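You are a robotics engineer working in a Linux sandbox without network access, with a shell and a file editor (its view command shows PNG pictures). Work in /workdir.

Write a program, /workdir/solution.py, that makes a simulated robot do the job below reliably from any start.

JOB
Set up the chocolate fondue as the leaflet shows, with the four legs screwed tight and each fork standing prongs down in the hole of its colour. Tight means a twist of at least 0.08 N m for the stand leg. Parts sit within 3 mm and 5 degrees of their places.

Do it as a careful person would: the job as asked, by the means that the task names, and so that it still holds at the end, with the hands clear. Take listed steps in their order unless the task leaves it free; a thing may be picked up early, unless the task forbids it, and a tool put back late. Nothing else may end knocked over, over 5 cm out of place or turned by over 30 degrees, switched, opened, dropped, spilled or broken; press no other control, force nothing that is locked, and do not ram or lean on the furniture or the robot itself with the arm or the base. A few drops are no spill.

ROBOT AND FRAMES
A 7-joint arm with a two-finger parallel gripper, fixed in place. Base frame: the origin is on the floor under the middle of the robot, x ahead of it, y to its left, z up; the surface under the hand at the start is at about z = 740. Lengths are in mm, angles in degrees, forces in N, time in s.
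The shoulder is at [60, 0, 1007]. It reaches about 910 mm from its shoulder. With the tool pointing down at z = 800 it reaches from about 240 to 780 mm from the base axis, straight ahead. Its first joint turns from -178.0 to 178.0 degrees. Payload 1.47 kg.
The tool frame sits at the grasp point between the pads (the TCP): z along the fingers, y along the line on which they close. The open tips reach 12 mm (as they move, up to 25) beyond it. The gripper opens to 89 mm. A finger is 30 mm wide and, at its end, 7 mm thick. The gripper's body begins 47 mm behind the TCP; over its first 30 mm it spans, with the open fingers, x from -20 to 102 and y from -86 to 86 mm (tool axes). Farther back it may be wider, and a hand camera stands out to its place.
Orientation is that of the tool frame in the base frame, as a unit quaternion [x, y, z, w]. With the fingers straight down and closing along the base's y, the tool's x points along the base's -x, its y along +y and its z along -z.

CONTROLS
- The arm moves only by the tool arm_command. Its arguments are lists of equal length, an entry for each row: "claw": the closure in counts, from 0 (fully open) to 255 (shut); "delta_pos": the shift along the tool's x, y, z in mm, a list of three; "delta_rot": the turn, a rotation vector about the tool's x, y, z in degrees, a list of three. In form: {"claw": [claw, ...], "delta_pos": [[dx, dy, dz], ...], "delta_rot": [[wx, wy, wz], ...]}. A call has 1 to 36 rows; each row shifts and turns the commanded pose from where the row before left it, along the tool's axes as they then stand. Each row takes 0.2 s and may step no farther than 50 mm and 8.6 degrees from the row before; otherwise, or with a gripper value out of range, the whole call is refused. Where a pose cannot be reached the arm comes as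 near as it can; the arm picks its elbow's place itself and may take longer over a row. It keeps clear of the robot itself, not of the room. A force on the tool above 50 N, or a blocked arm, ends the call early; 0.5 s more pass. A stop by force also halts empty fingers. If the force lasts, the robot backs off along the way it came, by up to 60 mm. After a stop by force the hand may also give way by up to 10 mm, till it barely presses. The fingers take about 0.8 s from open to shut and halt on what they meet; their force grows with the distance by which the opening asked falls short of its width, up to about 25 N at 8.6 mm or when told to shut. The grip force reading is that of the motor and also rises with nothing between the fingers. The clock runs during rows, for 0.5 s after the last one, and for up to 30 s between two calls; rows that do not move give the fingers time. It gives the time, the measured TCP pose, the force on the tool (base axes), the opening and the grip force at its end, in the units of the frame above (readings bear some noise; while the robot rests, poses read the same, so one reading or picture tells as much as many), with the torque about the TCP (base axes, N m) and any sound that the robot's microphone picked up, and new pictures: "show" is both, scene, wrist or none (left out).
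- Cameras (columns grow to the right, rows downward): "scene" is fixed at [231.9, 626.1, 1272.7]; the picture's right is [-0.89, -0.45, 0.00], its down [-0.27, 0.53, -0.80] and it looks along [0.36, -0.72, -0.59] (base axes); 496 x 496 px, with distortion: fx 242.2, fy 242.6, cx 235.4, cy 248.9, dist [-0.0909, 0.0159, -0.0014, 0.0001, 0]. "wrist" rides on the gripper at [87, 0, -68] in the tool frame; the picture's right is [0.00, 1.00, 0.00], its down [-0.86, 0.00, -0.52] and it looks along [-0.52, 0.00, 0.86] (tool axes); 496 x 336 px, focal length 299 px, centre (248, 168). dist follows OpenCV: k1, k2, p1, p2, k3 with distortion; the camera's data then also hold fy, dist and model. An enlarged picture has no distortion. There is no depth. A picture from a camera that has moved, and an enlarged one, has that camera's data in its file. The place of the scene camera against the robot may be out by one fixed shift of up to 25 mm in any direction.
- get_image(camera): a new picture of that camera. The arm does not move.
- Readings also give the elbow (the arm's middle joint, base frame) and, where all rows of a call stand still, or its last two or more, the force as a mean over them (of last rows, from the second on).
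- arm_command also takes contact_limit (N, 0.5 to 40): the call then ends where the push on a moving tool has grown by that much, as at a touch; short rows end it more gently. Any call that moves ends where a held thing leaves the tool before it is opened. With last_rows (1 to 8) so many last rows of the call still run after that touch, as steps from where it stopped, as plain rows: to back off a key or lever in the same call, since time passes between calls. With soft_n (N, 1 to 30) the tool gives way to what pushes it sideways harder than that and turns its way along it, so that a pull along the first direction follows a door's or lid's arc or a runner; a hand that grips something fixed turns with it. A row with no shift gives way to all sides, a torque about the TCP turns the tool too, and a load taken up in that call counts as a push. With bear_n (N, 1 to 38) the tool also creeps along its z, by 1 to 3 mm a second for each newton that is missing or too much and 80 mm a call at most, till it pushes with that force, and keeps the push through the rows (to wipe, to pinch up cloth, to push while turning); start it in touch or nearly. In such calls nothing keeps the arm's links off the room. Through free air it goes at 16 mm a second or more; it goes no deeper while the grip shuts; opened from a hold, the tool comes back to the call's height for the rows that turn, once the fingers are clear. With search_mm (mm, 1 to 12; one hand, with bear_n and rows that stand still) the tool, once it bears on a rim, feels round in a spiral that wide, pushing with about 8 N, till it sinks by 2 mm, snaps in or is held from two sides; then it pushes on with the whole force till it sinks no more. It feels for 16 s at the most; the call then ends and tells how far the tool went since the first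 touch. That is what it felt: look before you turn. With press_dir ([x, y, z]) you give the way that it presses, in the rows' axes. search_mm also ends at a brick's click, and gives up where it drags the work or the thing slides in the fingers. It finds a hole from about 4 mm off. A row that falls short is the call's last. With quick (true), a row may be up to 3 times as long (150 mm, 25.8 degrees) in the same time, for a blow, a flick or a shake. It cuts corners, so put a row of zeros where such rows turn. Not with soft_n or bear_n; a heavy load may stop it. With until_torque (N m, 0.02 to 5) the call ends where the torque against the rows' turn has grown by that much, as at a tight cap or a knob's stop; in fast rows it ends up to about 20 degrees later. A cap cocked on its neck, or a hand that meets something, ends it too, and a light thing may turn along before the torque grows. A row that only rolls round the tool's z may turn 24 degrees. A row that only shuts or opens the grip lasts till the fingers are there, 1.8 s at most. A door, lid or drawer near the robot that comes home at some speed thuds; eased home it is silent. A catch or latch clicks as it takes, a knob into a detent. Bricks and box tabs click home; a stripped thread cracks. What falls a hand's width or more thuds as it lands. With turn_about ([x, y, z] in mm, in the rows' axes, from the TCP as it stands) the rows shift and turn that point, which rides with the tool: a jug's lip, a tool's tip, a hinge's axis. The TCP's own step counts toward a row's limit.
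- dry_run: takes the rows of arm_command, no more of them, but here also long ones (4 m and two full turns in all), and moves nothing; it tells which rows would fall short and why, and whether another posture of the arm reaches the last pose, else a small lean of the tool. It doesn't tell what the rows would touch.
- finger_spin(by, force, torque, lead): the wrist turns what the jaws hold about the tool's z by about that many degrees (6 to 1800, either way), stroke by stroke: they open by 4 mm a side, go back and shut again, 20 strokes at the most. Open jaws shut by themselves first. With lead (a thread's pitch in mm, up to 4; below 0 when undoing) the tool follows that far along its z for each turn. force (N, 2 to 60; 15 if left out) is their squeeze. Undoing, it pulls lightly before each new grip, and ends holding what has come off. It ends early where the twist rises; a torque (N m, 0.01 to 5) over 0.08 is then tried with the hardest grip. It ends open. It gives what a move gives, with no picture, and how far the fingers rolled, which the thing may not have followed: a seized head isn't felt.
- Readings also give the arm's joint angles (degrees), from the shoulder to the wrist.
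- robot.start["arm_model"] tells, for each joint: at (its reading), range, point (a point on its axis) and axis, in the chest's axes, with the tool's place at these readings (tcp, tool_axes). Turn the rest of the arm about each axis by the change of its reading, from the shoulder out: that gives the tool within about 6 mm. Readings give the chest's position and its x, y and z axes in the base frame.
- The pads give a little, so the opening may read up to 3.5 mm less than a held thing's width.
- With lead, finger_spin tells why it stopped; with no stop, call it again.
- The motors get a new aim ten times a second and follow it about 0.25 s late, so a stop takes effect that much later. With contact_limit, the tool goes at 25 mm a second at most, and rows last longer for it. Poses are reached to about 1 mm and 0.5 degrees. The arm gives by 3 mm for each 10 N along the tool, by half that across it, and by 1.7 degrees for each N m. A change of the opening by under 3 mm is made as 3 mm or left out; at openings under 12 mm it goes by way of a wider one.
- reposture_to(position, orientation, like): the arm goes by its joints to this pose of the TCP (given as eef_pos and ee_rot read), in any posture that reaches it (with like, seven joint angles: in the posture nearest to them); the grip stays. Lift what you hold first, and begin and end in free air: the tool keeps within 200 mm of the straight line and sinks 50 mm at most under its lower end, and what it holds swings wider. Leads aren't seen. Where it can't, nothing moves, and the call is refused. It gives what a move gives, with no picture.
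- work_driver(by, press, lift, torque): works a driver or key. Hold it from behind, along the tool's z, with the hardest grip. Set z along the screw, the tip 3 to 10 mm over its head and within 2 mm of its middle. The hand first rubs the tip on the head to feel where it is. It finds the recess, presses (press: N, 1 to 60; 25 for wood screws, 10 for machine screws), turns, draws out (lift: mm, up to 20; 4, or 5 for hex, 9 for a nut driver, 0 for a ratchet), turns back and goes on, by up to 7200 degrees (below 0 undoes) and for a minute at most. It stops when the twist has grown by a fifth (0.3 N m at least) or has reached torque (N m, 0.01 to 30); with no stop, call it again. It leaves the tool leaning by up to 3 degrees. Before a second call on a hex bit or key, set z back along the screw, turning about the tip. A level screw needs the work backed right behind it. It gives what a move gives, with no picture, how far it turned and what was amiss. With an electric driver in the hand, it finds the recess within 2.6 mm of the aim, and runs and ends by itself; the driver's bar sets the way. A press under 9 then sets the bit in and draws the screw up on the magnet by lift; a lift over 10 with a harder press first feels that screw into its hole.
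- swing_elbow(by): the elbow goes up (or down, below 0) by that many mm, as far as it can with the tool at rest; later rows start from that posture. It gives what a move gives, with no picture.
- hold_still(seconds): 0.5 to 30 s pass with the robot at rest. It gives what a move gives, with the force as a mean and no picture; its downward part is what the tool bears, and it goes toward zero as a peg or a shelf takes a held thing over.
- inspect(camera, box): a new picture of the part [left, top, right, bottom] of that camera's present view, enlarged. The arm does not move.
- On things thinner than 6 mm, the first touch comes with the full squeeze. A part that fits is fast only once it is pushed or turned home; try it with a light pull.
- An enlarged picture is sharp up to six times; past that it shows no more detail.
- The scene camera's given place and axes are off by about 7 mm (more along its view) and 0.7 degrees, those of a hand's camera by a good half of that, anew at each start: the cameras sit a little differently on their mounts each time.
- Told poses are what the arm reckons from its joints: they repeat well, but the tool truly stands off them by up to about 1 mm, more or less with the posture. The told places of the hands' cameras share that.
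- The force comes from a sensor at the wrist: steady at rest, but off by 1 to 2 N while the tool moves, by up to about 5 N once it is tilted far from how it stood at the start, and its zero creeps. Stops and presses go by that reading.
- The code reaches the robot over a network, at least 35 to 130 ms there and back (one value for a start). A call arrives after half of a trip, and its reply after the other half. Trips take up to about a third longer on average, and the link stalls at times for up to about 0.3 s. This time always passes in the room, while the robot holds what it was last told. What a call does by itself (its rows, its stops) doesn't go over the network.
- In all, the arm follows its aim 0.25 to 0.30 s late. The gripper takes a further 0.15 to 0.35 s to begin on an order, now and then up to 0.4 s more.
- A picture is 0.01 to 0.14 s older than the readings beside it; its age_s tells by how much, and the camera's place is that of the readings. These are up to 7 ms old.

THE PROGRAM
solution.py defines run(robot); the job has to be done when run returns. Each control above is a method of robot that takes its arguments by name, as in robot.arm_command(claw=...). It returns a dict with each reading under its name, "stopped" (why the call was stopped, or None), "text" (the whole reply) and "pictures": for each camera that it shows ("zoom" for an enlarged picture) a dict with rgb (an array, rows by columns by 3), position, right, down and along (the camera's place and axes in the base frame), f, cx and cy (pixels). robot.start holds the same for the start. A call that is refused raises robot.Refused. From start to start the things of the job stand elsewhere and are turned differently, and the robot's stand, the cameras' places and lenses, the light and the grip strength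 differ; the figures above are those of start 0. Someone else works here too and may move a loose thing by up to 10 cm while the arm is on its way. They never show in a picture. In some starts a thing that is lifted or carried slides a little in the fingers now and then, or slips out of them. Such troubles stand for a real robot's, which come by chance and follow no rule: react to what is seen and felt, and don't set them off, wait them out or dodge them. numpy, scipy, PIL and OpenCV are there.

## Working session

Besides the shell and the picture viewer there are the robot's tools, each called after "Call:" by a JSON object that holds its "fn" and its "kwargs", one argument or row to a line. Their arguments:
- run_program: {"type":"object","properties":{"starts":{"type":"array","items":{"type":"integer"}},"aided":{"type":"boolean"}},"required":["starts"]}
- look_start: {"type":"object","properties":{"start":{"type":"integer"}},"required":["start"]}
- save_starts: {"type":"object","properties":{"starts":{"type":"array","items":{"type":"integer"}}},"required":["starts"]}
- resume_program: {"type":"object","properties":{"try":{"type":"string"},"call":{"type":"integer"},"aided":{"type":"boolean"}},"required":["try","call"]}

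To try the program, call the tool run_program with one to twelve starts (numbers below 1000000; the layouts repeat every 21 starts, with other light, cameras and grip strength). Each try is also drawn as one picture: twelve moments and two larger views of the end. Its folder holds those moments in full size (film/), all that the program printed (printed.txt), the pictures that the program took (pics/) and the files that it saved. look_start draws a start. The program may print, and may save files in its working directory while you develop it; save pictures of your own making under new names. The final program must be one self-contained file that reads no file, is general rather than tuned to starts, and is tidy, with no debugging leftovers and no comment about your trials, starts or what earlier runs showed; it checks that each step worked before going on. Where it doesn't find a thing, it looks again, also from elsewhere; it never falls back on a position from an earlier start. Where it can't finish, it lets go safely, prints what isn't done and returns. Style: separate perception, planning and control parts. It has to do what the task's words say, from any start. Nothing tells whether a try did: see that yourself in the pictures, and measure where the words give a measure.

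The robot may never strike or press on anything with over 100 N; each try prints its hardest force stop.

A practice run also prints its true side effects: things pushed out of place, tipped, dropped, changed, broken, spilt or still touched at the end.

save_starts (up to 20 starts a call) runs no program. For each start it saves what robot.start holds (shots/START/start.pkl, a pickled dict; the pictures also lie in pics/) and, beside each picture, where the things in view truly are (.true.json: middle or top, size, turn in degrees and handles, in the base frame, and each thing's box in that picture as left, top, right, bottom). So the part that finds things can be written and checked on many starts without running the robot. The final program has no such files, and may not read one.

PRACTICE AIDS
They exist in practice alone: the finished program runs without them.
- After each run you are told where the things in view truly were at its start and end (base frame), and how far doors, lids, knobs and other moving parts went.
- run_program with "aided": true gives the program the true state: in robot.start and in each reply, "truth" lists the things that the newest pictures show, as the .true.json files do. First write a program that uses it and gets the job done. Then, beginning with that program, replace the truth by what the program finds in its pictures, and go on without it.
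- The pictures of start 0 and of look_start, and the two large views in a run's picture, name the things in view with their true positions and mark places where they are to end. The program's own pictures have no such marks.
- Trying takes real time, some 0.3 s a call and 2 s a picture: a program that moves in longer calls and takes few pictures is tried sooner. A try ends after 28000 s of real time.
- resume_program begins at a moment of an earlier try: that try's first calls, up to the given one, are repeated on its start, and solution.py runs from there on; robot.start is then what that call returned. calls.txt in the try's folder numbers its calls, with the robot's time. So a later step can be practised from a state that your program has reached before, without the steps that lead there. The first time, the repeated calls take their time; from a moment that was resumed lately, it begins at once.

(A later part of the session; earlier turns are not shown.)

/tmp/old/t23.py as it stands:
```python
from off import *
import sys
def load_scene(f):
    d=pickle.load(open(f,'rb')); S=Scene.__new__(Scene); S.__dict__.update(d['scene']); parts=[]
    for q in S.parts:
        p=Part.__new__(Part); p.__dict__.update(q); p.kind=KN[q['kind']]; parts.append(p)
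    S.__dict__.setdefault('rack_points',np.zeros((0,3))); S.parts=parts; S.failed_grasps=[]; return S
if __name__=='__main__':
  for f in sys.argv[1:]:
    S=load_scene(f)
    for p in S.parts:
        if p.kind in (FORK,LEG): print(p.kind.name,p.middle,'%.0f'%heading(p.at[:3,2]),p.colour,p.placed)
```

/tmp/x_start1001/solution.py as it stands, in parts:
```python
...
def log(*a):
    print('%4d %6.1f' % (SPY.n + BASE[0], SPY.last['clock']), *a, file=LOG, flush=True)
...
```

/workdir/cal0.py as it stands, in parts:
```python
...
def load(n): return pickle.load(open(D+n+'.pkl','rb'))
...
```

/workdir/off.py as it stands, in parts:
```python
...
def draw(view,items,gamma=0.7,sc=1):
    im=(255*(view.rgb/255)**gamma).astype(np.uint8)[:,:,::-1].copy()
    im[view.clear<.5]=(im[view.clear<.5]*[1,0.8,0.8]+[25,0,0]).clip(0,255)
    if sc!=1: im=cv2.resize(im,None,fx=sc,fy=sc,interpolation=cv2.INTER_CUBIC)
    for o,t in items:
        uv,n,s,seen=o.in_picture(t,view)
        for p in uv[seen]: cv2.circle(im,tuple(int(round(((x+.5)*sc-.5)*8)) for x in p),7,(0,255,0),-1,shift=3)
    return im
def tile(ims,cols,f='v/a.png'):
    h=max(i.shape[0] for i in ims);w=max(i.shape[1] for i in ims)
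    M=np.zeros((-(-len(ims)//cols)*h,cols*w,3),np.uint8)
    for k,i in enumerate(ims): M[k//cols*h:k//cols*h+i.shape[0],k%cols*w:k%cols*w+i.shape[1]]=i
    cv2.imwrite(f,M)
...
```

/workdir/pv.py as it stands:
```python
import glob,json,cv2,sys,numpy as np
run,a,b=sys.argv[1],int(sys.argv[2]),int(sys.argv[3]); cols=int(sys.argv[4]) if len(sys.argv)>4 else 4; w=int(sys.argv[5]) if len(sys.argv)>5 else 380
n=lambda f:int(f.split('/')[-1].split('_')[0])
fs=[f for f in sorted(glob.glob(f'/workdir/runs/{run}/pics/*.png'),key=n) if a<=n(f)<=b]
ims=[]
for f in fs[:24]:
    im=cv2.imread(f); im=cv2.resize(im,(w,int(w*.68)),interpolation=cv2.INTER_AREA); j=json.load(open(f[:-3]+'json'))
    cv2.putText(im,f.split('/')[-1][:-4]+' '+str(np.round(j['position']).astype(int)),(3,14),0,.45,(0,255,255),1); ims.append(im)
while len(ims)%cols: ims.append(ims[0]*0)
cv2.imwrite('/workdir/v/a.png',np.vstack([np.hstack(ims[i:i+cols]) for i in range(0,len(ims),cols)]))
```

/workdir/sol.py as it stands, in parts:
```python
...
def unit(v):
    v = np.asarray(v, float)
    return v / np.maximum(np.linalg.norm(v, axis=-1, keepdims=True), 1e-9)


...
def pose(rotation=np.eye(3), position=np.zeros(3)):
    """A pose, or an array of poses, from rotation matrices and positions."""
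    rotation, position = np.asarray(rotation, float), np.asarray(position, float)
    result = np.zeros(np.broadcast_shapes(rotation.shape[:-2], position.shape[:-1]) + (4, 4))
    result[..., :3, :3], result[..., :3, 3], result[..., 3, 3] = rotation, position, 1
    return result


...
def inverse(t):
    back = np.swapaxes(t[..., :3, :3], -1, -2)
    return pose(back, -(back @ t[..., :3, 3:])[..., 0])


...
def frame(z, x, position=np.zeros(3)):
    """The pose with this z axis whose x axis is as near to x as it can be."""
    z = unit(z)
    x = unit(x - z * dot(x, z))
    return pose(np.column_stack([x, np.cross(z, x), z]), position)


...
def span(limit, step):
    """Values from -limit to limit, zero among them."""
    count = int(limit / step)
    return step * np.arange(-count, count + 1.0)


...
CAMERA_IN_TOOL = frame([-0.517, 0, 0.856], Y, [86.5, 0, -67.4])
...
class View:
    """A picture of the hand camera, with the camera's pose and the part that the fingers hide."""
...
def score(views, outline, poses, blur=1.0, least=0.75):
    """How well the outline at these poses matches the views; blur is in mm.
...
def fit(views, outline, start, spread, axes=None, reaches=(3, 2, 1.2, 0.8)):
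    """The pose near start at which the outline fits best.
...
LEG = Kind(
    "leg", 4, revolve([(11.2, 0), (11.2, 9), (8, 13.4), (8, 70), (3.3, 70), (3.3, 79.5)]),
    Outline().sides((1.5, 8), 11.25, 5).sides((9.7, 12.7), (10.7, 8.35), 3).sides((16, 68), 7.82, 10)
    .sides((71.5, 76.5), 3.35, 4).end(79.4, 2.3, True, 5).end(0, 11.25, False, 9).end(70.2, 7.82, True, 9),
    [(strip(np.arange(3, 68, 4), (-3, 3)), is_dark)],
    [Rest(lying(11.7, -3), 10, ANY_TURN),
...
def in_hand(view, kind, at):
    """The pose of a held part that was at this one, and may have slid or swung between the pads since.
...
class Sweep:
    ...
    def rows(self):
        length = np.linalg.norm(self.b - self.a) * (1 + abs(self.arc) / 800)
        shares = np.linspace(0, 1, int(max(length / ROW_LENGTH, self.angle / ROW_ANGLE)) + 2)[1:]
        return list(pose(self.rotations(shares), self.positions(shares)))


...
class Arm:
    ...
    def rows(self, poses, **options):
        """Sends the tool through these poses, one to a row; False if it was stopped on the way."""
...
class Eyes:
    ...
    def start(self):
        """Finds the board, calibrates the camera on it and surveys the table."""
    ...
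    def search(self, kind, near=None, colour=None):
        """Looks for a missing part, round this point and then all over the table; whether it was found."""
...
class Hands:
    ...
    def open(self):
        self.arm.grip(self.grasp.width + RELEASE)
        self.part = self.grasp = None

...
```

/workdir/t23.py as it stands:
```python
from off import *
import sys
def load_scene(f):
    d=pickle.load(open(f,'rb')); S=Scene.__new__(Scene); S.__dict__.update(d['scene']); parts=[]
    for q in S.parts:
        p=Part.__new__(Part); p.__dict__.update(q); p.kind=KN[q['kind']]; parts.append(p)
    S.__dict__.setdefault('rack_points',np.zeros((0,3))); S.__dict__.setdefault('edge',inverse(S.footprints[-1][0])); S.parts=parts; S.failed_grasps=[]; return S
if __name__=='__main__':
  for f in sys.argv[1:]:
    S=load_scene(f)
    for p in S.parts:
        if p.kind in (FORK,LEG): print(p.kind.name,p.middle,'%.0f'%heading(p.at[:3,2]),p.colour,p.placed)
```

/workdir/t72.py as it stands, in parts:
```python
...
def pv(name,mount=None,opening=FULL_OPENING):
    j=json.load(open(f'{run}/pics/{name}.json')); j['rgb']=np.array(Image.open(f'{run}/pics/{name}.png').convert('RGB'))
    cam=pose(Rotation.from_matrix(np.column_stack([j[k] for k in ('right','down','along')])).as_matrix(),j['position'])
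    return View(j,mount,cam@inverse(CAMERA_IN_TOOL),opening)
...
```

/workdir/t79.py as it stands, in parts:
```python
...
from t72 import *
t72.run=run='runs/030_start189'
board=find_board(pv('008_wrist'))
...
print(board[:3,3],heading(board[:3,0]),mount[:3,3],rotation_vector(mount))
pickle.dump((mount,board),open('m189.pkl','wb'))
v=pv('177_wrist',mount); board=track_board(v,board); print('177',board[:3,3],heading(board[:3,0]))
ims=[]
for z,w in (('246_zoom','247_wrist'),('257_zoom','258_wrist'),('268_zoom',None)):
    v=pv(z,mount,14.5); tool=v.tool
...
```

```bash
cd /workdir && cat > t80.py <<'E'
import glob,re,collections
C=collections.Counter(); rows=[]
for f in sorted(glob.glob('runs/02[2-8]_*/log.txt')):
    kind=None; last=''; L=open(f).read().split('\n')
    for i,l in enumerate(L):
        m=re.search(r' plan (.+?) c\d+ .* (END|table)',l)
        if m: kind=m.group(1) if m.group(2)=='END' else None; first=True
        if ' in_hand ' in l: last=l[12:75]
        if kind and ' lowered ' in l:
            h=float(l.split('lowered ')[1].split()[0]); s=[x for x in L[i+1:i+3] if 'settled' in x]
            C[kind,'lower']+=1
            if s:
                C[kind,'spiral']+=1; v=[float(x) for x in s[0].split('[')[1].rstrip(']').split()]
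                dt=float(s[0].split()[1])-float(l.split()[1]); C[kind,'long']+=dt>15
                if kind=='leg' or dt>15 and kind!='fork':
                    tr=next((x[12:45] for x in L[i+2:i+12] if ' track ' in x),'')
                    rows.append((kind,f[5:18],h,v,round(dt),last,tr))
print(sorted(C.items()))
for r in rows: print(*r)
E
python3 t80.py
```

```text
[(('dish', 'long'), 9), (('dish', 'lower'), 109), (('dish', 'spiral'), 14), (('fork', 'long'), 40), (('fork', 'lower'), 151), (('fork', 'spiral'), 45), (('leg', 'long'), 36), (('leg', 'lower'), 137), (('leg', 'spiral'), 43), (('lid', 'long'), 2), (('lid', 'lower'), 32), (('lid', 'spiral'), 6), (('pot', 'long'), 3), (('pot', 'lower'), 24), (('pot', 'spiral'), 13), (('ring', 'long'), 1), (('ring', 'lower'), 18), (('ring', 'spiral'), 5), (('tea light', 'long'), 1), (('tea light', 'lower'), 22), (('tea light', 'spiral'), 9), (('tea light holder', 'long'), 2), (('tea light holder', 'lower'), 90), (('tea light holder', 'spiral'), 13)]
dish 022_start129/ 3.3 [-2.7, -0.8, -0.3] 17 in_hand w55.1 [-0.   0.2  2.3] [ 0. -0. -0.] 0.50 0.58 v290 T[g track [-0.2 -0.7] -0.03 s0.59 n17
dish 022_start129/ 3.3 [-1.8, 2.9, -0.7] 17 in_hand w55.1 [ 0.   0.  -0.2] [ 0.  0. -0.] 0.58 0.58 v292 T[g 
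leg 022_start131/ 9.9 [-0.2, 0.0, -0.3] 17 in_hand w15.5 [-0.  -0.3  0.3] [-0.2  0.  -0. ] 0.24 0.26 v235  track [-0.1 -0.1] 0.02 s0.41 n302
leg 022_start131/ 10.2 [-0.1, -0.9, -0.6] 17 in_hand w15.5 [-0.   0.2 -0.4] [ 0.2 -0.  -0. ] 0.19 0.23 v237  
leg 022_start131/ 9.6 [0.0, -2.2, 0.0] 17 in_hand w15.5 [-0.   0.   0.3] [-0. -0. -0.] 0.27 0.27 v249  track [-0.1  0. ] 0.05 s0.42 n301
leg 022_start131/ 10.2 [-0.7, -1.4, -0.2] 17 in_hand w15.5 [-0.   0.  -0.5] [ 0. -0. -0.] 0.25 0.32 v251  
leg 022_start131/ 10.2 [0.7, -1.1, 0.1] 17 in_hand w15.5 [ 0.  -0.  -0.2] [0.2 0.  0. ] 0.33 0.36 v283  track [-0.1 -0.1] 0.01 s0.40 n301
leg 022_start131/ 10.7 [-0.1, -0.4, -0.1] 17 in_hand w15.5 [ 0.   0.1 -0.5] [-0.2  0.  -0. ] 0.24 0.31 v285  
leg 022_start131/ 10.1 [-0.7, -0.6, -0.2] 17 in_hand w15.5 [ 0.  -0.2 -0.2] [-0.  0. -0.] 0.26 0.32 v297  track [-0. -0.] -0.01 s0.42 n302 
leg 022_start131/ 9.9 [-1.7, -1.3, -0.4] 17 in_hand w15.5 [-0.  -0.1 -0.1] [ 0.1  0.  -0. ] 0.28 0.28 v299  
leg 022_start131/ 10.1 [-2.9, 8.0, 1.0] 13 in_hand w15.5 [-0.  -0.4 -0.4] [ 0.  0. -0.] 0.27 0.34 v311  track [-0.1 -0.1] -0.01 s0.36 n28
leg 022_start131/ 8.5 [0.3, -0.9, -1.0] 17 in_hand w15.5 [0.  0.  2.7] [ 0. -0. -0.] 0.09 0.20 v313  
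dish 022_start132/ 9.3 [-0.2, 6.6, -5.7] 17 in_hand w54.0 [ 0.  -0.4  1.9] [-0.  0. -0.] 0.49 0.50 v119 T[g track [ 0.3 -0.7] 0.00 s0.43 n133
dish 022_start132/ 9.4 [0.4, 5.0, -2.0] 17 in_hand w54.0 [ 0.  -0.6 -0.4] [-0. -0.  0.] 0.48 0.52 v121 T[g 
dish 022_start132/ 5.8 [1.0, -0.2, -2.0] 18 in_hand w54.0 [0. 0. 2.] [-0.   2.5  0. ] 0.65 0.76 v220 T[g di track [-0.2 -0.8] 0.01 s0.74 n68 
dish 022_start132/ 4.3 [0.2, -2.0, -1.3] 18 in_hand w54.0 [ 0.  -0.6  0.1] [-0.  0. -0.] 0.63 0.66 v222 T[g 
leg 022_start134/ 11.8 [-3.6, 1.2, -3.8] 17 in_hand w16.0 [-0.  -0.  -0.9] [-0.1  0.   0. ] 0.25 0.41 v172  track [-0.  0.] -0.05 s0.42 n284 
leg 022_start134/ 15.9 [-3.0, 4.5, -1.5] 17 in_hand w16.0 [-0.   0.4 -6. ] [  0.3 -16.1  -0. ] -0.03 0.28 v track [ 0.3 -0.8] -0.02 s0.52 n21
leg 022_start134/ 8.8 [2.6, -2.4, -0.6] 17 in_hand w15.7 [-1.7 -0.   5.9] [ 0.1 -0.   0. ] 0.17 0.30 v297  
leg 022_start134/ 13.1 [-0.1, -0.1, -1.5] 17 in_hand w16.0 [-1.5  0.6 -3.6] [ -0.1 -11.6   0. ] -0.06 0.26 v track [0.2 0.2] -0.04 s0.52 n239 
leg 022_start134/ 10.3 [-1.2, 0.4, -2.9] 17 in_hand w16.0 [-0.8 -0.2  3.6] [ 0.1 -0.   0. ] 0.08 0.27 v311  
tea light holder 022_start135/ 9.5 [-0.1, 2.5, -3.7] 17 in_hand w46.5 [-0.  -0.2 -0.5] [0. 0. 0.] 0.55 0.63 v032 T[hold track [ 0.  -0.3] 0.02 s0.56 n99 
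dish 022_start135/ 8.5 [2.6, 1.2, -3.0] 17 in_hand w55.2 [ 0.  -0.6 -0.7] [-0.  0.  0.] 0.53 0.53 v166 T[g track [ 0.2 -0.8] 0.01 s0.48 n159
dish 022_start135/ 6.6 [0.6, 5.8, -0.7] 17 in_hand w54.5 [-0.  -1.3  0.8] [-0. -0. -0.] 0.44 0.54 v168 T[g 
leg 022_start137/ 9.5 [0.0, 0.4, 0.0] 17 in_hand w15.6 [-1.5 -0.3  0.2] [-0.1 10.7 -0. ] 0.03 0.44 v136  track [-0.1  0.3] 0.00 s0.48 n307
leg 022_start137/ 9.9 [-1.3, 0.8, -0.4] 17 in_hand w15.6 [-0.   0.1 -0. ] [ 0.4  0.  -0.1] 0.39 0.39 v138  
leg 022_start137/ 10.5 [-0.7, 0.1, -0.3] 17 in_hand w16.0 [ 0.  -0.1 -0.8] [ 0.7 -0.   0. ] 0.23 0.35 v196  track [ 0.1 -0. ] 0.05 s0.48 n306
leg 022_start137/ 10.4 [-0.7, -0.1, -0.3] 17 in_hand w16.0 [-0.  -0.1  0. ] [-0.1  0.  -0. ] 0.37 0.37 v198  
leg 022_start137/ 10.4 [-0.9, -0.1, 0.0] 17 in_hand w16.0 [-0.   0.5 -0.8] [ 0.5  0.  -0. ] 0.23 0.41 v296  track [ 0.2 -0. ] -0.04 s0.50 n27
leg 022_start137/ 10.8 [-0.2, 0.0, 0.0] 17 in_hand w16.0 [ 0.  -0.5 -0.4] [-0.1  0.  -0. ] 0.28 0.38 v298  
leg 022_start137/ 9.7 [-1.6, 0.7, -0.3] 17 in_hand w16.0 [ 0.  -0.1 -0. ] [ 0.1 -0.   0. ] 0.38 0.37 v309  track [-0.1 -0. ] -0.02 s0.50 n28
leg 022_start137/ 10.0 [0.1, 0.0, -0.1] 17 in_hand w16.0 [ 0.  -0.2 -0.4] [-0.1 -0.  -0. ] 0.31 0.36 v311  
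tea light holder 025_start1004 2.9 [-2.8, -0.9, -3.1] 18 in_hand w46.4 [ 0.  -0.1 -0.1] [ 0. -0. -0.] 0.67 0.67 v048 T[h track [-1.7 -0.7] -0.02 s0.58 n47
pot 025_start123/ 9.9 [-3.0, 1.3, -11.2] 18 in_hand w8.2 [ 0.   0.6 -0.6] [-0.1  0.  -0. ] 0.43 0.40 v117 T track [ 0.2 -0.8] -0.03 s0.65 n42
lid 025_start153/ 5.6 [3.3, 0.6, -4.8] 17 in_hand w25.7 [ 0.  -0.3 -0.8] [-0.  0. -0.] 0.54 0.58 v110 T[h track [-0.3 -0.1] -0.01 s0.62 n43
leg 025_start154/ 1.4 [-3.8, -0.5, -0.1] 17 in_hand w16.0 [-0.   0.2 -0.5] [ 0.3 -0.  -0. ] 0.35 0.43 v063  track [-3.7  0.7] 0.97 s0.54 n493
lid 025_start154/ 6.2 [-1.2, -4.1, -4.8] 17 in_hand w25.5 [-0.  -1.5 -0.7] [ 0.  0. -0.] 0.37 0.56 v123 T[h track [-0.5  0.4] 0.00 s0.58 n437
leg 025_start3003 6.7 [-4.0, 1.3, -6.2] 11 in_hand w16.0 [-0.  -0.5  0.8] [-0.5 -0.  -0. ] 0.33 0.38 v163  track [0.2 1.1] 0.07 s0.52 n508 v
leg 025_start3003 26.1 [0.6, 0.0, 0.1] 6 in_hand w15.6 [-6.7  0.4 14.5] [-0.2  7.6 -0. ] 0.05 0.29 v181  track [-0.3  0. ] -0.01 s0.43 n32
leg 025_start3003 6.9 [1.3, 0.3, -0.1] 17 in_hand w15.6 [ 1.3 -0.6 18.2] [ 0.4  8.3 -0. ] 0.02 0.27 v183  track [ 0.5 -0.3] -0.00 s0.50 n50
leg 025_start3003 27.9 [-0.4, -0.1, -0.2] 7 in_hand w15.6 [-0.5  0.4 10.1] [-0.3  1.3 -0. ] 0.15 0.37 v247  track [-0.2  0.3] -0.01 s0.51 n31
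leg 025_start3003 11.0 [-0.5, 0.3, -0.1] 6 in_hand w15.6 [ 4.6 -1.  15.9] [-0.1  1.9 -0. ] -0.06 0.24 v249 track LOST v254
leg 025_start3004 17.6 [1.5, -0.9, -7.1] 6 in_hand w16.0 [-0.   0.  -0.6] [ 0.3 -0.  -0. ] 0.40 0.41 v090  track [-0.2  0.3] -0.02 s0.52 n28
leg 025_start3004 8.2 [-5.0, 0.3, -3.8] 17 in_hand w16.0 [ 0.  -0.2  1.9] [ 0.3 -0.  -0. ] 0.07 0.31 v092  track [ 0.4 -0.2] -0.01 s0.50 n50
leg 025_start3005 6.9 [0.4, -2.9, -3.4] 17 in_hand w16.1 [-0.  0.  1.] [-0.3 -0.  -0. ] 0.41 0.37 v275  track [-0.1 -0.1] -0.00 s0.55 n28
leg 025_start3005 7.0 [0.7, -3.8, -2.5] 17 in_hand w15.6 [ 0.  -0.1 -0.3] [-0.4  0.  -0. ] 0.42 0.46 v318  track [-0.   0.3] 0.02 s0.54 n283
leg 025_start3005 7.6 [7.3, 1.4, -3.5] 17 in_hand w15.6 [-0.  -0.2 -0.6] [0.3 7.3 0. ] 0.13 0.42 v320  track [-0.2 -0.1] -0.01 s0.49 n51
leg 025_start3005 7.2 [4.6, 7.1, -2.8] 17 in_hand w15.6 [-0.  -0.4 -0.1] [-0.3 -0.   0. ] 0.35 0.38 v331  track [ 0.1 -0.1] -0.03 s0.50 n31
leg 025_start3005 10.0 [-0.6, -1.7, -3.6] 17 in_hand w15.6 [ 3.   0.1 -2.7] [-0.1  0.4  0. ] 0.17 0.42 v333  track [-0.  -0.6] -0.04 s0.53 n51
leg 025_start3005 7.4 [0.5, -1.9, -2.8] 17 in_hand w16.1 [ 0.  -0.3 -0.4] [-0.5  0.  -0. ] 0.29 0.37 v381  track [ 0.5 -0.4] 0.00 s0.55 n285
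leg 025_start3005 7.1 [-4.1, 4.7, -3.7] 17 in_hand w16.1 [-0.   0.5 -0.3] [0.4 7.8 0. ] 0.13 0.41 v383  track [-0.1 -0.5] -0.02 s0.51 n50
leg 025_start3005 6.1 [-1.0, -3.5, -2.9] 17 in_hand w16.1 [0.  0.1 0.6] [-0.2  0.   0. ] 0.42 0.37 v396  track [-0.2  0.1] -0.02 s0.52 n30
leg 025_start3005 6.9 [7.4, -4.4, -3.4] 17 in_hand w16.1 [-0.  0. -0.] [ 0.1  0.  -0. ] 0.40 0.40 v505  track [-0.2 -0.1] -0.00 s0.49 n29
leg 025_start3005 7.4 [6.9, -3.5, -2.6] 17 in_hand w15.6 [ 0.   0.3 -0.9] [ 0.1 -0.   0. ] 0.29 0.40 v507  track [ 0.1 -0.1] 0.00 s0.51 n510
ring 028_start157/ 4.3 [-0.4, -0.6, -4.8] 18 in_hand w26.9 [-0.   0.9  0.4] [0. 0. 0.] 0.49 0.62 v109 T[hold track [-1.1 -1. ] 0.48 s0.65 n422
leg 028_start161/ 1.6 [-1.7, -2.9, -1.7] 11 in_hand w15.6 [-0.  -0.4  0.2] [0.2 0.  0. ] 0.40 0.44 v047  track [-1.2 -2.3] 0.60 s0.65 n493
leg 028_start163/ 1.3 [-2.9, -2.4, 0.0] 17 in_hand w16.0 [ 0.  -0.2 -1.1] [ 0.2 -0.  -0. ] 0.25 0.40 v015  track [-2.  -3.3] 0.45 s0.54 n499
pot 028_start163/ 10.9 [-1.9, -1.5, -11.0] 18 in_hand w8.0 [ 0.   0.1 -0.5] [-0.5 -0.  -0. ] 0.39 0.41 v146 T track [ 0.4 -0.9] -0.01 s0.57 n43
dish 028_start163/ 4.2 [0.3, -2.4, -4.4] 17 in_hand w54.8 [0.  0.2 0.4] [ 0.  0. -0.] 0.67 0.68 v178 T[g di track [0.1 0. ] -0.01 s0.57 n302 
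tea light 028_start164/ 5.3 [-3.2, -0.7, -7.3] 18 in_hand w37.6 [-1.4 -0.1  2.3] [ 0.   3.1 -0. ] 0.56 0.81 v082  track [-0.2 -0.6] 0.01 s0.61 n442
pot 028_start167/ 8.4 [-0.2, -1.1, -10.5] 18 in_hand w7.6 [ 0.  -0.1  1.2] [ 0.8 -0.  -0. ] 0.34 0.61 v096 T track [-0.  -0.1] -0.01 s0.66 n42
```

```bash
cd /workdir && for f in runs/028_*/log.txt runs/025_start1[25]*/log.txt; do echo "== ${f:5:13} $(grep ' board \[' $f | cut -c19-70)"; awk '/plan pot .*END/{p=1} p&&/plan pot|gripped|in_hand|lowered|settled|on_seat/{print} /on_seat pot/{p=0}' $f | sed 's/T\[holder[^T]*//; s/T\[ light[^T]*//; s/T\[t ring[^T]*//; s/ v[0-9][0-9][0-9]//; s/\[.v[0-9]*., .v[0-9]*.\]//' | cut -c12-135 | sed 's/touch.*//; s/END.*//' | tr -s ' ' | paste -sd'|' ; done
```

```text
== 028_start156/ [466.7 449.3 739.9   0.    0.   48.3] mount [-1.6 -1
 plan pot c45 w8 h35 ln82 sk0 cam+1 tilt7 | gripped w8.0 [ 2.2 -1. 0.3] [0. 0. 0.] 0.61| in_hand w8.0 [-0.1 -0. 0.4] [-0.7 0. -0.1] 0.53 0.57 T[ue pot [ 2.8 -2.3 0.4] y-37.0 t1]| lowered 9.4 | settled [ -0.1 -0.4 -10.4]| on_seat pot [1. 1.2 0.3] [ 0. -0.1 5.1] 0.78 T[ue pot [ 3.4 -2.3 -0.9] y-36.0 t0]| plan pot c3 w8 h33 ln90 sk0 cam+0 tilt0 | gripped w7.6 [-0.5 -0.7 0. ] [0. 0. 0.] 0.50| in_hand w7.6 [ 0. -0.3 0.3] [-0.2 -0. 0. ] 0.50 0.59 T[ue pot [ 1.5 -1.6 -0.2] y-42.0 t1]| lowered 10.6 | settled [ 0.5 -0.5 -12. ]| on_seat pot [1.8 0.6 0.5] [ 0. -0.2 -0.6] 0.82 T[ue pot [ 2.1 -0.6 -0.9] y-42.0 t0]
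== 028_start157/ [499.8 399.2 739.8   0.    0.   45. ] mount [ 0.2  2
 plan pot c33 w8 h35 ln82 sk0 cam+1 tilt7 | gripped w8.0 [3.7 1.3 0.5] [0. 0. 0.] 0.50| in_hand w8.0 [-0. -0.8 0.1] [0.5 0. 0.1] 0.38 0.52 T[ue pot [ 1.6 -1.8 1.4] y-40.0 t1]| lowered -0.9 | on_seat pot [1.6 0.8 0.3] [ 0. -0.6 4.5] 0.84 T[ue pot [ 1.5 -1.2 -0.8] y-40.0 t0]| plan pot c4 w8 h33 ln90 sk0 cam+0 tilt0 | gripped w8.0 [-0.3 0.5 0. ] [0. 0. 0.] 0.53| in_hand w8.0 [-0. 0.2 -0.8] [ 0.5 0. -0. ] 0.51 0.56 T[ue pot [-0.7 -0.1 -0.8] y-43.0 t0]| lowered 0.3 | on_seat pot [ 0.9 0.1 -0.2] [0.2 0.1 1.3] 0.83 T[ue pot [ 0.6 -0.2 -0.8] y-43.0 t0]
== 028_start158/ [ 520.6 -388.1  739.9    0.     0.   -47.5] mount [ 
 plan pot c20 w8 h33 ln90 sk0 cam+0 tilt0 | gripped w7.7 [-0.4 -0.7 0. ] [0. 0. 0.] 0.44| in_hand w7.7 [-0. -0.2 -0.2] [ 0.4 0. -0. ] 0.51 0.53 T[ue pot [ 1.5 0.4 -0.3] y-137.0 t1]| lowered -0.3 | on_seat pot [-0. -0.2 0.3] [ 0.2 0. -0.1] 0.85 T[ue pot [ 0.9 -0.5 -0.9] y-137.0 t0]
== 028_start159/ [635.5 -20.6 740.3   0.    0.   -0.1] mount [-1.3 -3
 plan pot c24 w8 h33 ln90 sk0 cam+0 tilt0 | plan pot c24 w8 h33 ln90 sk0 cam+0 tilt0 | gripped w8.1 [ 0. 1.1 -0. ] [0. 0. 0.] 0.48| in_hand w8.1 [ 0. -0.5 -1. ] [ 0.4 -0. 0. ] 0.36 0.44 T[ue pot [ 0.8 -0.1 -0.9] y-89.0 t1]| lowered -0.2 | on_seat pot [0.9 0.7 0.8] [-0.4 -0.1 1.3] 0.78 T[ue pot [-0.4 0.9 -1.3] y-89.0 t0]
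== 028_start160/ [653.1  -1.9 739.9   0.    0.   -0.6] mount [-0.8  3
 plan pot c24 w8 h33 ln90 sk0 cam+0 tilt0 | plan pot c24 w8 h33 ln90 sk0 cam+0 tilt0 | gripped w8.1 [-0.8 0.6 0. ] [0. 0. 0.] 0.54| in_hand w8.1 [ 0. -0.1 2. ] [ 0.2 -0. -0. ] 0.31 0.58 T[ue pot [-0. -1.1 -1.1] y-88.0 t1]| lowered 0.1 | on_seat pot [0.8 0.1 0.2] [-0.2 0. 2.1] 0.83 T[ue pot [ 0.4 -1.1 -0.9] y-88.0 t0]
== 028_start161/ [427.4 471.1 740.1   0.    0.   45.1] mount [-0.1 -4
 plan pot c23 w8 h33 ln90 sk0 cam+0 tilt0 | gripped w8.2 [-0.7 -0.5 0. ] [0. 0. 0.] 0.46| in_hand w7.5 [ 0. 0.2 -0.3] [0.9 0. 0. ] 0.47 0.45 T[ue pot [ 1.1 -1. -0.3] y-45.0 t1]| lowered -1.0 | on_seat pot [ 1.5 0.2 -0.2] [ 0.1 -0.2 0.1] 0.80 T[ue pot [ 1.3 -0.8 -1.1] y-45.0 t0]
== 028_start162/ [633.8  90.6 739.5   0.    0.   -1.9] mount [  2.   
 plan pot c23 w8 h33 ln90 sk0 cam+0 tilt0 | gripped w8.0 [-0.4 0.1 -0. ] [0. 0. 0.] 0.61| in_hand w8.0 [-0. 0.5 0.7] [-0.7 -0. -0. ] 0.38 0.69 T[ue pot [ 1.5 -0.7 0.7] y-91.0 t1]| lowered 10.0 | settled [ -0.3 0. -11.1]| on_seat pot [ 1. -0.6 0. ] [-0. 0.2 0.4] 0.81 T[ue pot [ 0.7 -0.9 -0.5] y-91.0 t0]
== 028_start163/ [523.5 385.2 739.9   0.    0.   46.2] mount [ 1.5  2
 plan pot c102 w8 h40 ln65 sk0 cam+1 tilt24 | gripped w9.2 [ 0.5 -0.8 0.2] [0. 0. 0.] 0.53| in_hand w8.4 [-0.5 -0.1 0.8] [-0.2 4.8 -0.1] 0.31 0.51 T[ue pot [-4.9 5.2 4.6] y-48.0 t6]| lowered 10.3 | settled [ 2.5 2.6 -8.1]| in_hand w8.0 [-0.3 -0.3 0.9] [ 0.6 -0. 0.2] 0.46 0.47 T[ue pot [-5.6 5.9 3.9] y-46.0 t6]| lowered 9.6 | settled [ 2.3 0.7 -5.5]| in_hand w8.0 [-0.4 0.1 1. ] [-1.1 0. -0.4] 0.45 0.45 T[ue pot [-5.4 5.4 6.4] y-47.0 t5]| in_hand w8.0 [ 0.4 0. -1.2] [ 1.1 -0. 0.4] 0.45 0.51 T[ue pot [-0.5 7.8 3.8] y-85.0 t5]| lowered 0.8 | plan pot c4 w8 h33 ln90 sk0 cam+0 tilt0 | gripped w8.0 [-1. -0.5 -0. ] [0.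 0. 0.] 0.41| in_hand w8.0 [ 0. 0.1 -0.5] [-0.5 -0. -0. ] 0.39 0.41 T[ue pot [ 1.6 -0.1 -1.2] y-43.0 t1]| lowered 10.9 | settled [ -1.9 -1.5 -11. ]| on_seat pot [ 1.5 -0.8 0.7] [-0.2 -0. -2.8] 0.82 T[ue pot [-0. 1.3 -0.9] y-46.0 t0]
== 028_start164/ [651.9 -27.1 740.3   0.    0.   -0.5] mount [-1.4 -0
 plan pot c23 w8 h33 ln90 sk0 cam+0 tilt0 | plan pot c22 w8 h33 ln90 sk0 cam+0 tilt0 | gripped w8.0 [-0.4 0.8 0. ] [0. 0. 0.] 0.57| in_hand w8.0 [0. 1.2 0.7] [-0.1 0. 0. ] 0.51 0.52 T[ue pot [ 2.3 -1.4 -0.4] y-90.0 t1]| lowered 10.7 | settled [ -1.1 0.5 -12.8]| on_seat pot [2.5 0.4 0.8] [ 0.6 -2. -0.8] 0.80 T[ue pot [ 0.9 -0.2 -1.3] y-91.0 t0]
== 028_start165/ [634.2  79.4 739.9   0.    0.   -0. ] mount [-0.  -1
 plan pot c22 w8 h33 ln90 sk0 cam+0 tilt0 | plan pot c23 w8 h33 ln90 sk0 cam+0 tilt0 | gripped w8.0 [-0.4 -0.1 0. ] [0. 0. 0.] 0.42| in_hand w8.0 [ 0. 1. -0.6] [-0.8 0. -0. ] 0.37 0.47 T[ue pot [ 1. 0.2 -0.3] y-91.0 t0]| lowered 0.2 | on_seat pot [0.9 0.7 0. ] [ 0.2 -0.1 -1. ] 0.80 T[ue pot [ 1.7 1.2 -0.9] y-91.0 t0]
== 028_start166/ [499.8 403.6 740.    0.    0.   45.3] mount [-0.8 -0
 plan pot c23 w8 h33 ln90 sk0 cam+0 tilt0 | plan pot c23 w8 h33 ln90 sk0 cam+0 tilt0 | gripped w7.9 [-0.7 0.9 -0. ] [0. 0. 0.] 0.50| in_hand w7.9 [-0. 0.4 1. ] [-0.5 0. -0. ] 0.35 0.42 T[ue pot [ 0.5 1.4 -0.6] y-45.0 t0]| lowered 10.6 | settled [ 0. 0.3 -12.2]| on_seat pot [0.6 1.6 0.1] [ 0.4 0.1 -0.3] 0.76 T[ue pot [-0.4 0.6 -1. ] y-45.0 t0]
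== 028_start167/ [506.3 416.  740.    0.    0.   45.9] mount [ 2.9  0
 plan pot c20 w8 h33 ln90 sk0 cam+0 tilt0 | plan pot c21 w8 h33 ln90 sk0 cam+0 tilt0 | gripped w7.6 [-0.5 0. -0. ] [0. 0. 0.] 0.59| in_hand w7.6 [ 0. -0.1 1.2] [ 0.8 -0. -0. ] 0.34 0.61 T[ue pot [1.5 0.4 1.2] y-44.0 t1]| lowered 8.4 | settled [ -0.2 -1.1 -10.5]| on_seat pot [ 1.4 -0.6 -0.4] [ 0.1 -0. -1. ] 0.83 T[ue pot [ 0.5 0.4 -1. ] y-45.0 t0]
== 025_start123/ [633.9  80.2 740.5   0.    0.    0.1] mount [ 2.5  1
 plan pot c22 w8 h33 ln90 sk0 cam+0 tilt0 | plan pot c24 w8 h33 ln90 sk0 cam+0 tilt0 | gripped w8.2 [-1.4 0.1 -0. ] [0. 0. 0.] 0.48| in_hand w8.2 [ 0. 0.6 -0.6] [-0.1 0. -0. ] 0.43 0.40 T[ue pot [ 2.7 -0.9 -0.4] y-90.0 t1]| lowered 9.9 | settled [ -3. 1.3 -11.2]| on_seat pot [-0.1 1.2 0.2] [ 0.2 -0.5 -1.8] 0.87 T[ue pot [-0.2 1.4 -1.5] y-92.0 t0]
== 025_start124/ [499.7 402.9 740.    0.    0.   45.3] mount [ 1.8  4
 plan pot c23 w8 h33 ln90 sk0 cam+0 tilt0 | plan pot c22 w8 h33 ln90 sk0 cam+0 tilt0 | gripped w8.0 [-1.1 1.6 0. ] [0. 0. 0.] 0.38| in_hand w8.0 [-0. 0.1 0.9] [0.1 0. 0. ] 0.14 0.35 T[ue pot [1.2 1.4 0.8] y-46.0 t1]| lowered 9.4 | settled [ -0.3 -0.1 -11.8]| on_seat pot [0.9 0.7 0. ] [ 0. -0. -2.] 0.84 T[ue pot [-0.5 1.9 -1. ] y-47.0 t0]
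== 025_start152/ [415.8 506.  739.6   0.    0.   43.7] mount [-1.4  3
 plan pot c21 w8 h33 ln90 sk0 cam+0 tilt0 | plan pot c22 w8 h33 ln90 sk0 cam+0 tilt0 | plan pot c24 w8 h33 ln90 sk0 cam+0 tilt0 | gripped w8.2 [-0.5 -0.3 0. ] [0. 0. 0.] 0.52| in_hand w8.2 [-0. 0.7 1. ] [ 1.1 -0. 0. ] 0.32 0.46 T[ue pot [ 1.3 -1.1 1.7] y-45.0 t1]| lowered -1.5 | on_seat pot [ 1.3 0. -0.1] [ 1. -1.2 0.8] 0.80 T[ue pot [ 1.5 -1.5 -0.6] y-45.0 t0]
== 025_start153/ [463.1 435.7 739.6   0.    0.   45.1] mount [ 1.1  4
 plan pot c15 w8 h33 ln90 sk0 cam+0 tilt0 | plan pot c15 w8 h33 ln90 sk0 cam+0 tilt0 | gripped w7.9 [-0.7 -0.1 -0. ] [0. 0. 0.] 0.50| in_hand w7.9 [-0. -0.5 -0.2] [-0.3 0. 0. ] 0.32 0.39 T[ue pot [ 0.5 0.1 -0.8] y-46.0 t1]| lowered 11.5 | settled [ -0.1 -0.8 -12. ]| on_seat pot [ 1.3 -0.7 0.3] [ 0. -0.2 -1. ] 0.87 T[ue pot [ 0.8 -1.3 -0.6] y-46.0 t0]
== 025_start154/ [647.2  90.9 739.    0.    0.    0.5] mount [-1.4 -0
 plan pot c16 w8 h33 ln90 sk0 cam+0 tilt0 | plan pot c18 w8 h33 ln90 sk0 cam+0 tilt0 | gripped w7.5 [-1.2 0.9 -0. ] [0. 0. 0.] 0.39| in_hand w7.5 [1.5 0.2 5.6] [-0.3 0.8 -0. ] 0.06 0.45 T[ue pot [-0.3 0.7 -0.4] y-89.0 t1]| lowered 12.5 | settled [ 0.1 -0.6 -11.6]| on_seat pot [0.8 0.4 1.5] [ 0.6 -0.5 0.6] 0.78 T[ue pot [ 0.9 -0.4 0. ] y-88.0 t0]
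```

```bash
cd /workdir && cat > t81.py <<'E'
import t72
from t72 import *
t72.run=run='runs/030_start189'
mount,board=pickle.load(open('m189.pkl','rb'))
def cam(name):
    j=json.load(open(f'{run}/pics/{name}.json')); j['rgb']=np.array(Image.open(f'{run}/pics/{name}.png').convert('RGB'))
    return j,pose(Rotation.from_matrix(np.column_stack([j[k] for k in ('right','down','along')])).as_matrix(),j['position'])
j,c=cam('246_zoom'); t=c@inverse(CAMERA_IN_TOOL)
tool=frame(-Z,t[:3,0],np.array([673.45,-60.0,856.])); CT=inverse(tool)@c; print(CT[:3,3])
ims=[]
for name in ('243_zoom','246_zoom','257_zoom','268_zoom'):
    j,c=cam(name); tool=c@inverse(CT); v=View(j,mount,tool,16)
    nominal=frame(Z,X,tool[:3,3]-72*Z)
    at=in_hand(v,LEG,nominal)
    print(name,tool[:3,3],tool[:3,2],'found',(at-nominal)[:3,3],at[:3,2],'%.2f vs %.2f'%(score([v],LEG.on_end,at,.8,least=.3),score([v],LEG.on_end,nominal,.8,least=.3)))
    P=np.array([frame(unit(np.array([sx,sy,1.])),X,nominal[:3,3]+[dx,dy,dz]) for sx in span(.16,.02) for sy in span(.04,.02) for dx in span(10,1) for dy in span(3,1) for dz in span(8,2)])
    s=score([v],LEG.on_end,P,1.0,least=.3); b=fit([v],LEG.on_end,P[np.argmax(s)],[1,1,1,1,1,0],reaches=(1.5,1,.7))
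    print('    best',(b-nominal)[:3,3],b[:3,2],'%.2f'%score([v],LEG.on_end,b,.8,least=.3))
    for q in (at,b): ims.append(draw(v,[(LEG.on_end,q)],gamma=.5,sc=1.5)[:,230:520])
tile(ims,4)
E
python3 t81.py
```

```text
[ 88.75   0.78 -72.2 ]
243_zoom [ 525.88 -405.3   808.01] [-0.    0.01 -1.  ] found [-0.83  0.25 -8.98] [ 0.07 -0.06  1.  ] 0.28 vs 0.17
    best [-2.84  2.95 -8.13] [0.16 0.04 0.99] 0.43
246_zoom [673.45 -60.   856.  ] [ 0. -0. -1.] found [0.   0.07 0.32] [-0. -0.  1.] 0.17 vs 0.17
    best [ 8.5  -3.48  7.09] [ 0.1  -0.03  0.99] 0.45
257_zoom [670.15 -62.13 850.6 ] [-0.09  0.02 -1.  ] found [ 0.   -0.23 -3.8 ] [-0.  0.  1.] 0.38 vs 0.23
    best [ 1.37 -0.33 -1.61] [0.01 0.01 1.  ] 0.38
268_zoom [658.77 -63.62 856.85] [-0.09  0.01 -1.  ] found [-0.03 -0.89 -3.7 ] [0. 0. 1.] 0.39 vs 0.13
    best [-2.31 -0.84 -6.26] [0.07 0.   1.  ] 0.48
```

View /workdir/v/a.png

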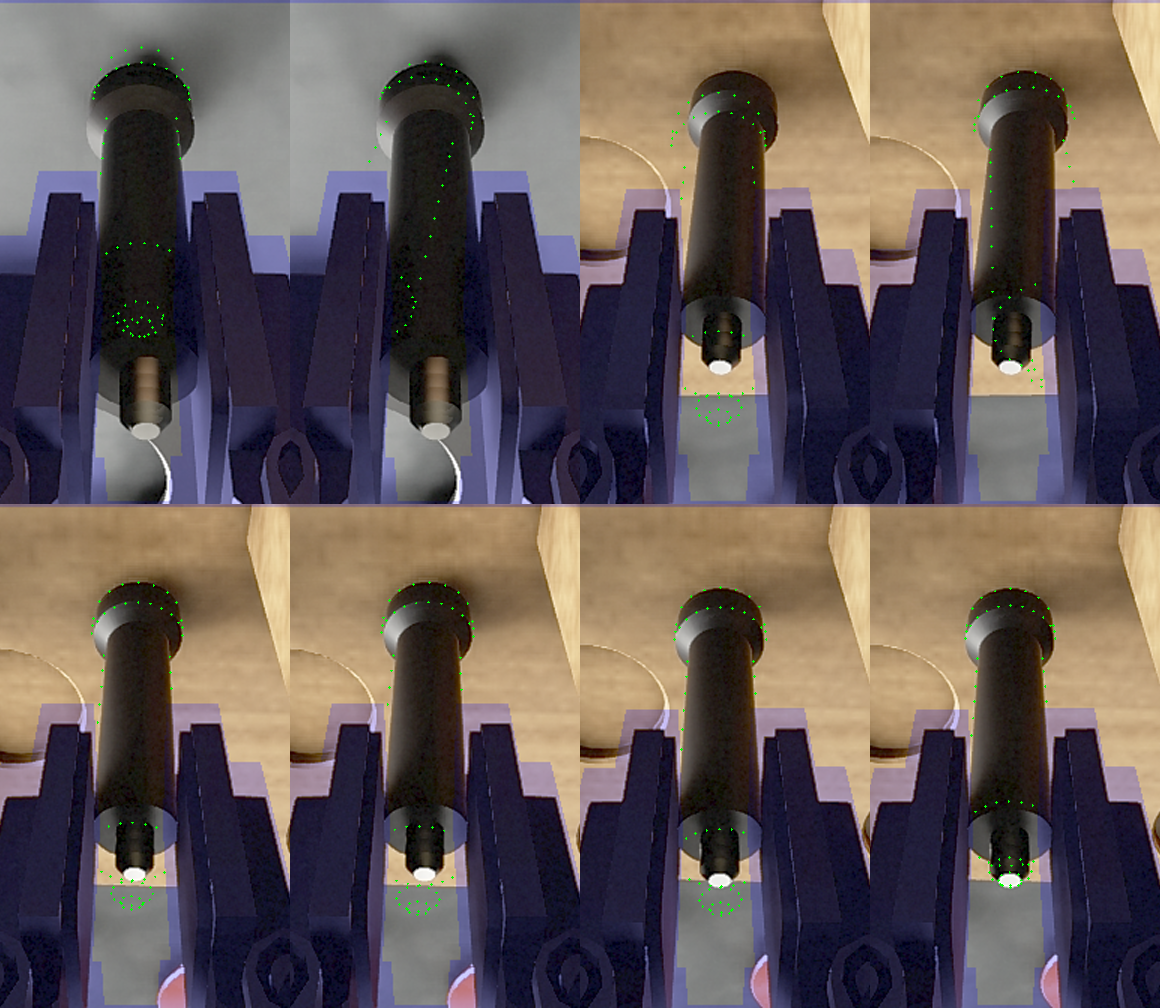

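```bash
cd /workdir && cat > t82.py <<'E'
import glob,sys,os,json,numpy as np
for run in sorted(glob.glob(sys.argv[1])):
    n=lambda f:int(os.path.basename(f).split('_')[0])
    fs=sorted(glob.glob(run+'/pics/*.png'),key=n)[2:]
    s=''.join('W' if 'wrist' in f else 'z' for f in fs)
    import re
    hits=[(n(fs[m.start()]),m.group()) for m in re.finditer('W{3,}',s) if n(fs[m.start()])>60]
    L=[l.split() for l in open(run+'/calls.txt')]
    t=[float(l[1]) for l in L]
    print(run[-3:],len(fs),hits)
E
python3 t82.py 'runs/030_*'
```

```text
174 282 [(584, 'WWWW')]
177 240 [(285, 'WWWW')]
180 246 [(444, 'WWWWW'), (653, 'WWWW')]
181 313 [(296, 'WWWWW'), (395, 'WWWWW'), (590, 'WWWWW')]
182 266 [(348, 'WWWWW'), (699, 'WWWWW')]
183 234 [(731, 'WWWWW')]
184 240 [(804, 'WWWWW')]
185 259 []
186 228 []
187 231 [(206, 'WWWWW')]
188 285 [(122, 'WWWWW'), (274, 'WWWWW')]
189 254 [(292, 'WWWWW'), (922, 'WWWWW')]
```

```bash
cd /workdir && python3 pv.py 030_start181 262 440 6 250 && cp v/a.png v/b.png && python3 pv.py 030_start181 385 640 6 250; ls runs/030_start181/pics | grep png | sort -n | awk -F_ '$1>=262 && $1<=640' | sed 's/.png//' | tr '\n' ' '
```

```text
266_wrist 267_zoom 270_wrist 271_zoom 272_zoom 276_zoom 288_zoom 296_wrist 299_wrist 302_wrist 305_wrist 308_wrist 312_zoom 315_zoom 318_zoom 323_zoom 326_zoom 329_zoom 332_zoom 338_zoom 341_zoom 344_zoom 347_zoom 352_zoom 355_zoom 358_zoom 361_zoom 367_zoom 370_wrist 371_zoom 372_zoom 378_zoom 387_zoom 395_wrist 398_wrist 401_wrist 404_wrist 407_wrist 410_zoom 414_zoom 417_zoom 422_zoom 425_zoom 428_zoom 431_zoom 436_zoom 439_zoom 442_zoom 446_zoom 449_zoom 452_zoom 455_zoom 458_zoom 463_zoom 466_wrist 467_zoom 468_zoom 472_zoom 485_zoom 488_zoom 502_zoom 507_zoom 514_zoom 517_zoom 535_zoom 540_zoom 551_zoom 554_zoom 555_wrist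 563_zoom 564_wrist 572_zoom 575_zoom 586_zoom 590_wrist 593_wrist 596_wrist 599_wrist 602_wrist 606_zoom 609_zoom 612_zoom 617_zoom 620_zoom 623_zoom 626_zoom 631_zoom 634_zoom 637_zoom 640_zoom 
```

View /workdir/v/b.png

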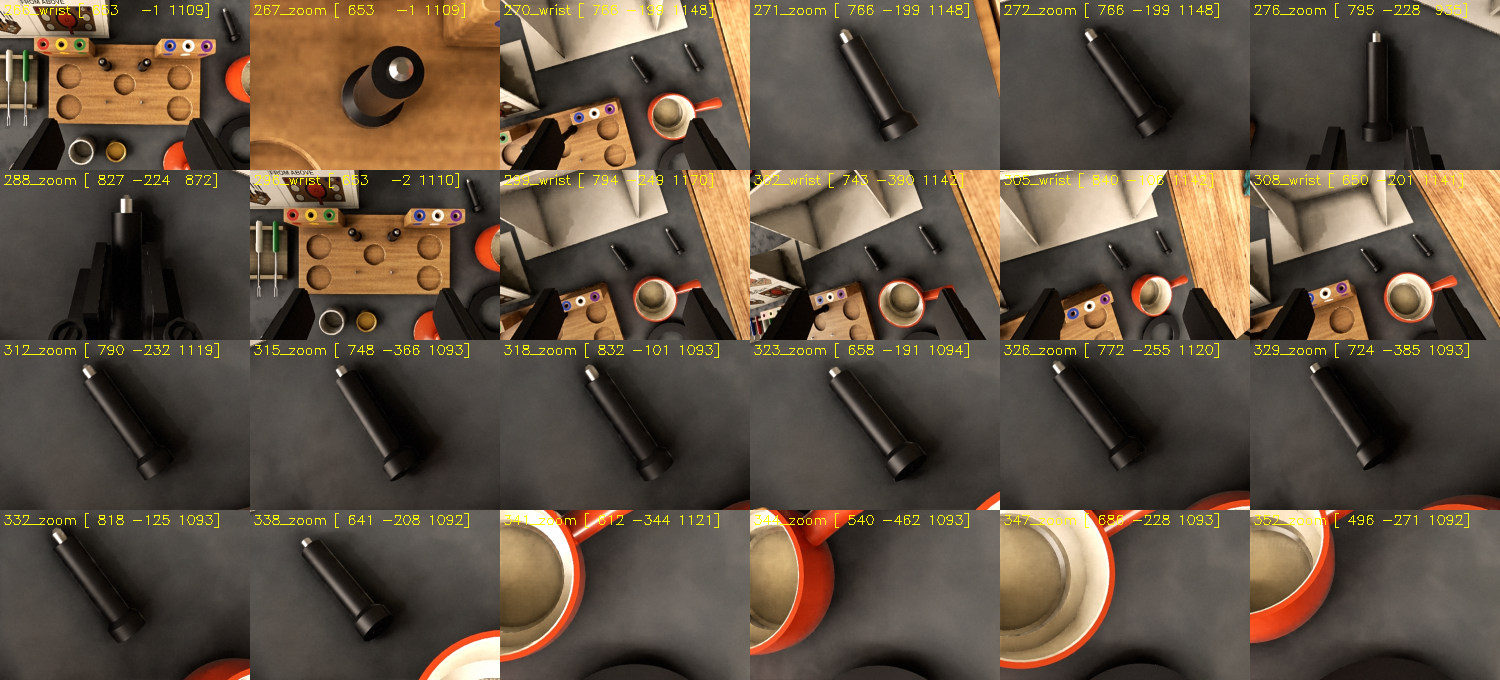

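```bash
cd /workdir && cat > pl.py <<'E'
import glob,json,cv2,sys,numpy as np
run=sys.argv[1]; ims=[]; w=300; cols=5
for k in sys.argv[2:]:
    f=glob.glob(f'/workdir/runs/{run}/pics/{int(k):03d}_*.png')[0]
    im=cv2.resize(cv2.imread(f),(w,int(w*.68)),interpolation=cv2.INTER_AREA); j=json.load(open(f[:-3]+'json'))
    im=(255*(im/255.)**.65).astype(np.uint8)
    cv2.putText(im,f.split('/')[-1][:-4]+' '+str(np.round(j['position']).astype(int)),(3,14),0,.45,(0,255,255),1); ims.append(im)
while len(ims)%cols: ims.append(ims[0]*0)
cv2.imwrite('/workdir/v/a.png',np.vstack([np.hstack(ims[i:i+cols]) for i in range(0,len(ims),cols)]))
E
python3 pl.py 030_start181 276 288 378 387 398 472 485 488 502 507 514 517 535 540 551 554 563 572 575 586; sed -n 236,256p runs/030_start181/calls.txt | awk '{printf "%s %s %s | ", $1,$2,$4}'
```

```text
236 621.4 inspect | 237 625.5 arm_command | 238 628.8 arm_command | 239 629.9 hold_still | 240 630.0 inspect | 241 631.7 arm_command | 242 632.8 arm_command | 243 633.9 arm_command | 244 635.0 arm_command | 245 638.5 arm_command | 246 639.6 arm_command | 247 640.7 arm_command | 248 641.7 arm_command | 249 642.8 arm_command | 250 644.3 arm_command | 251 645.4 hold_still | 252 645.5 inspect | 253 647.9 arm_command | 254 649.4 arm_command | 255 654.1 arm_command | 256 657.1 arm_command | 
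```

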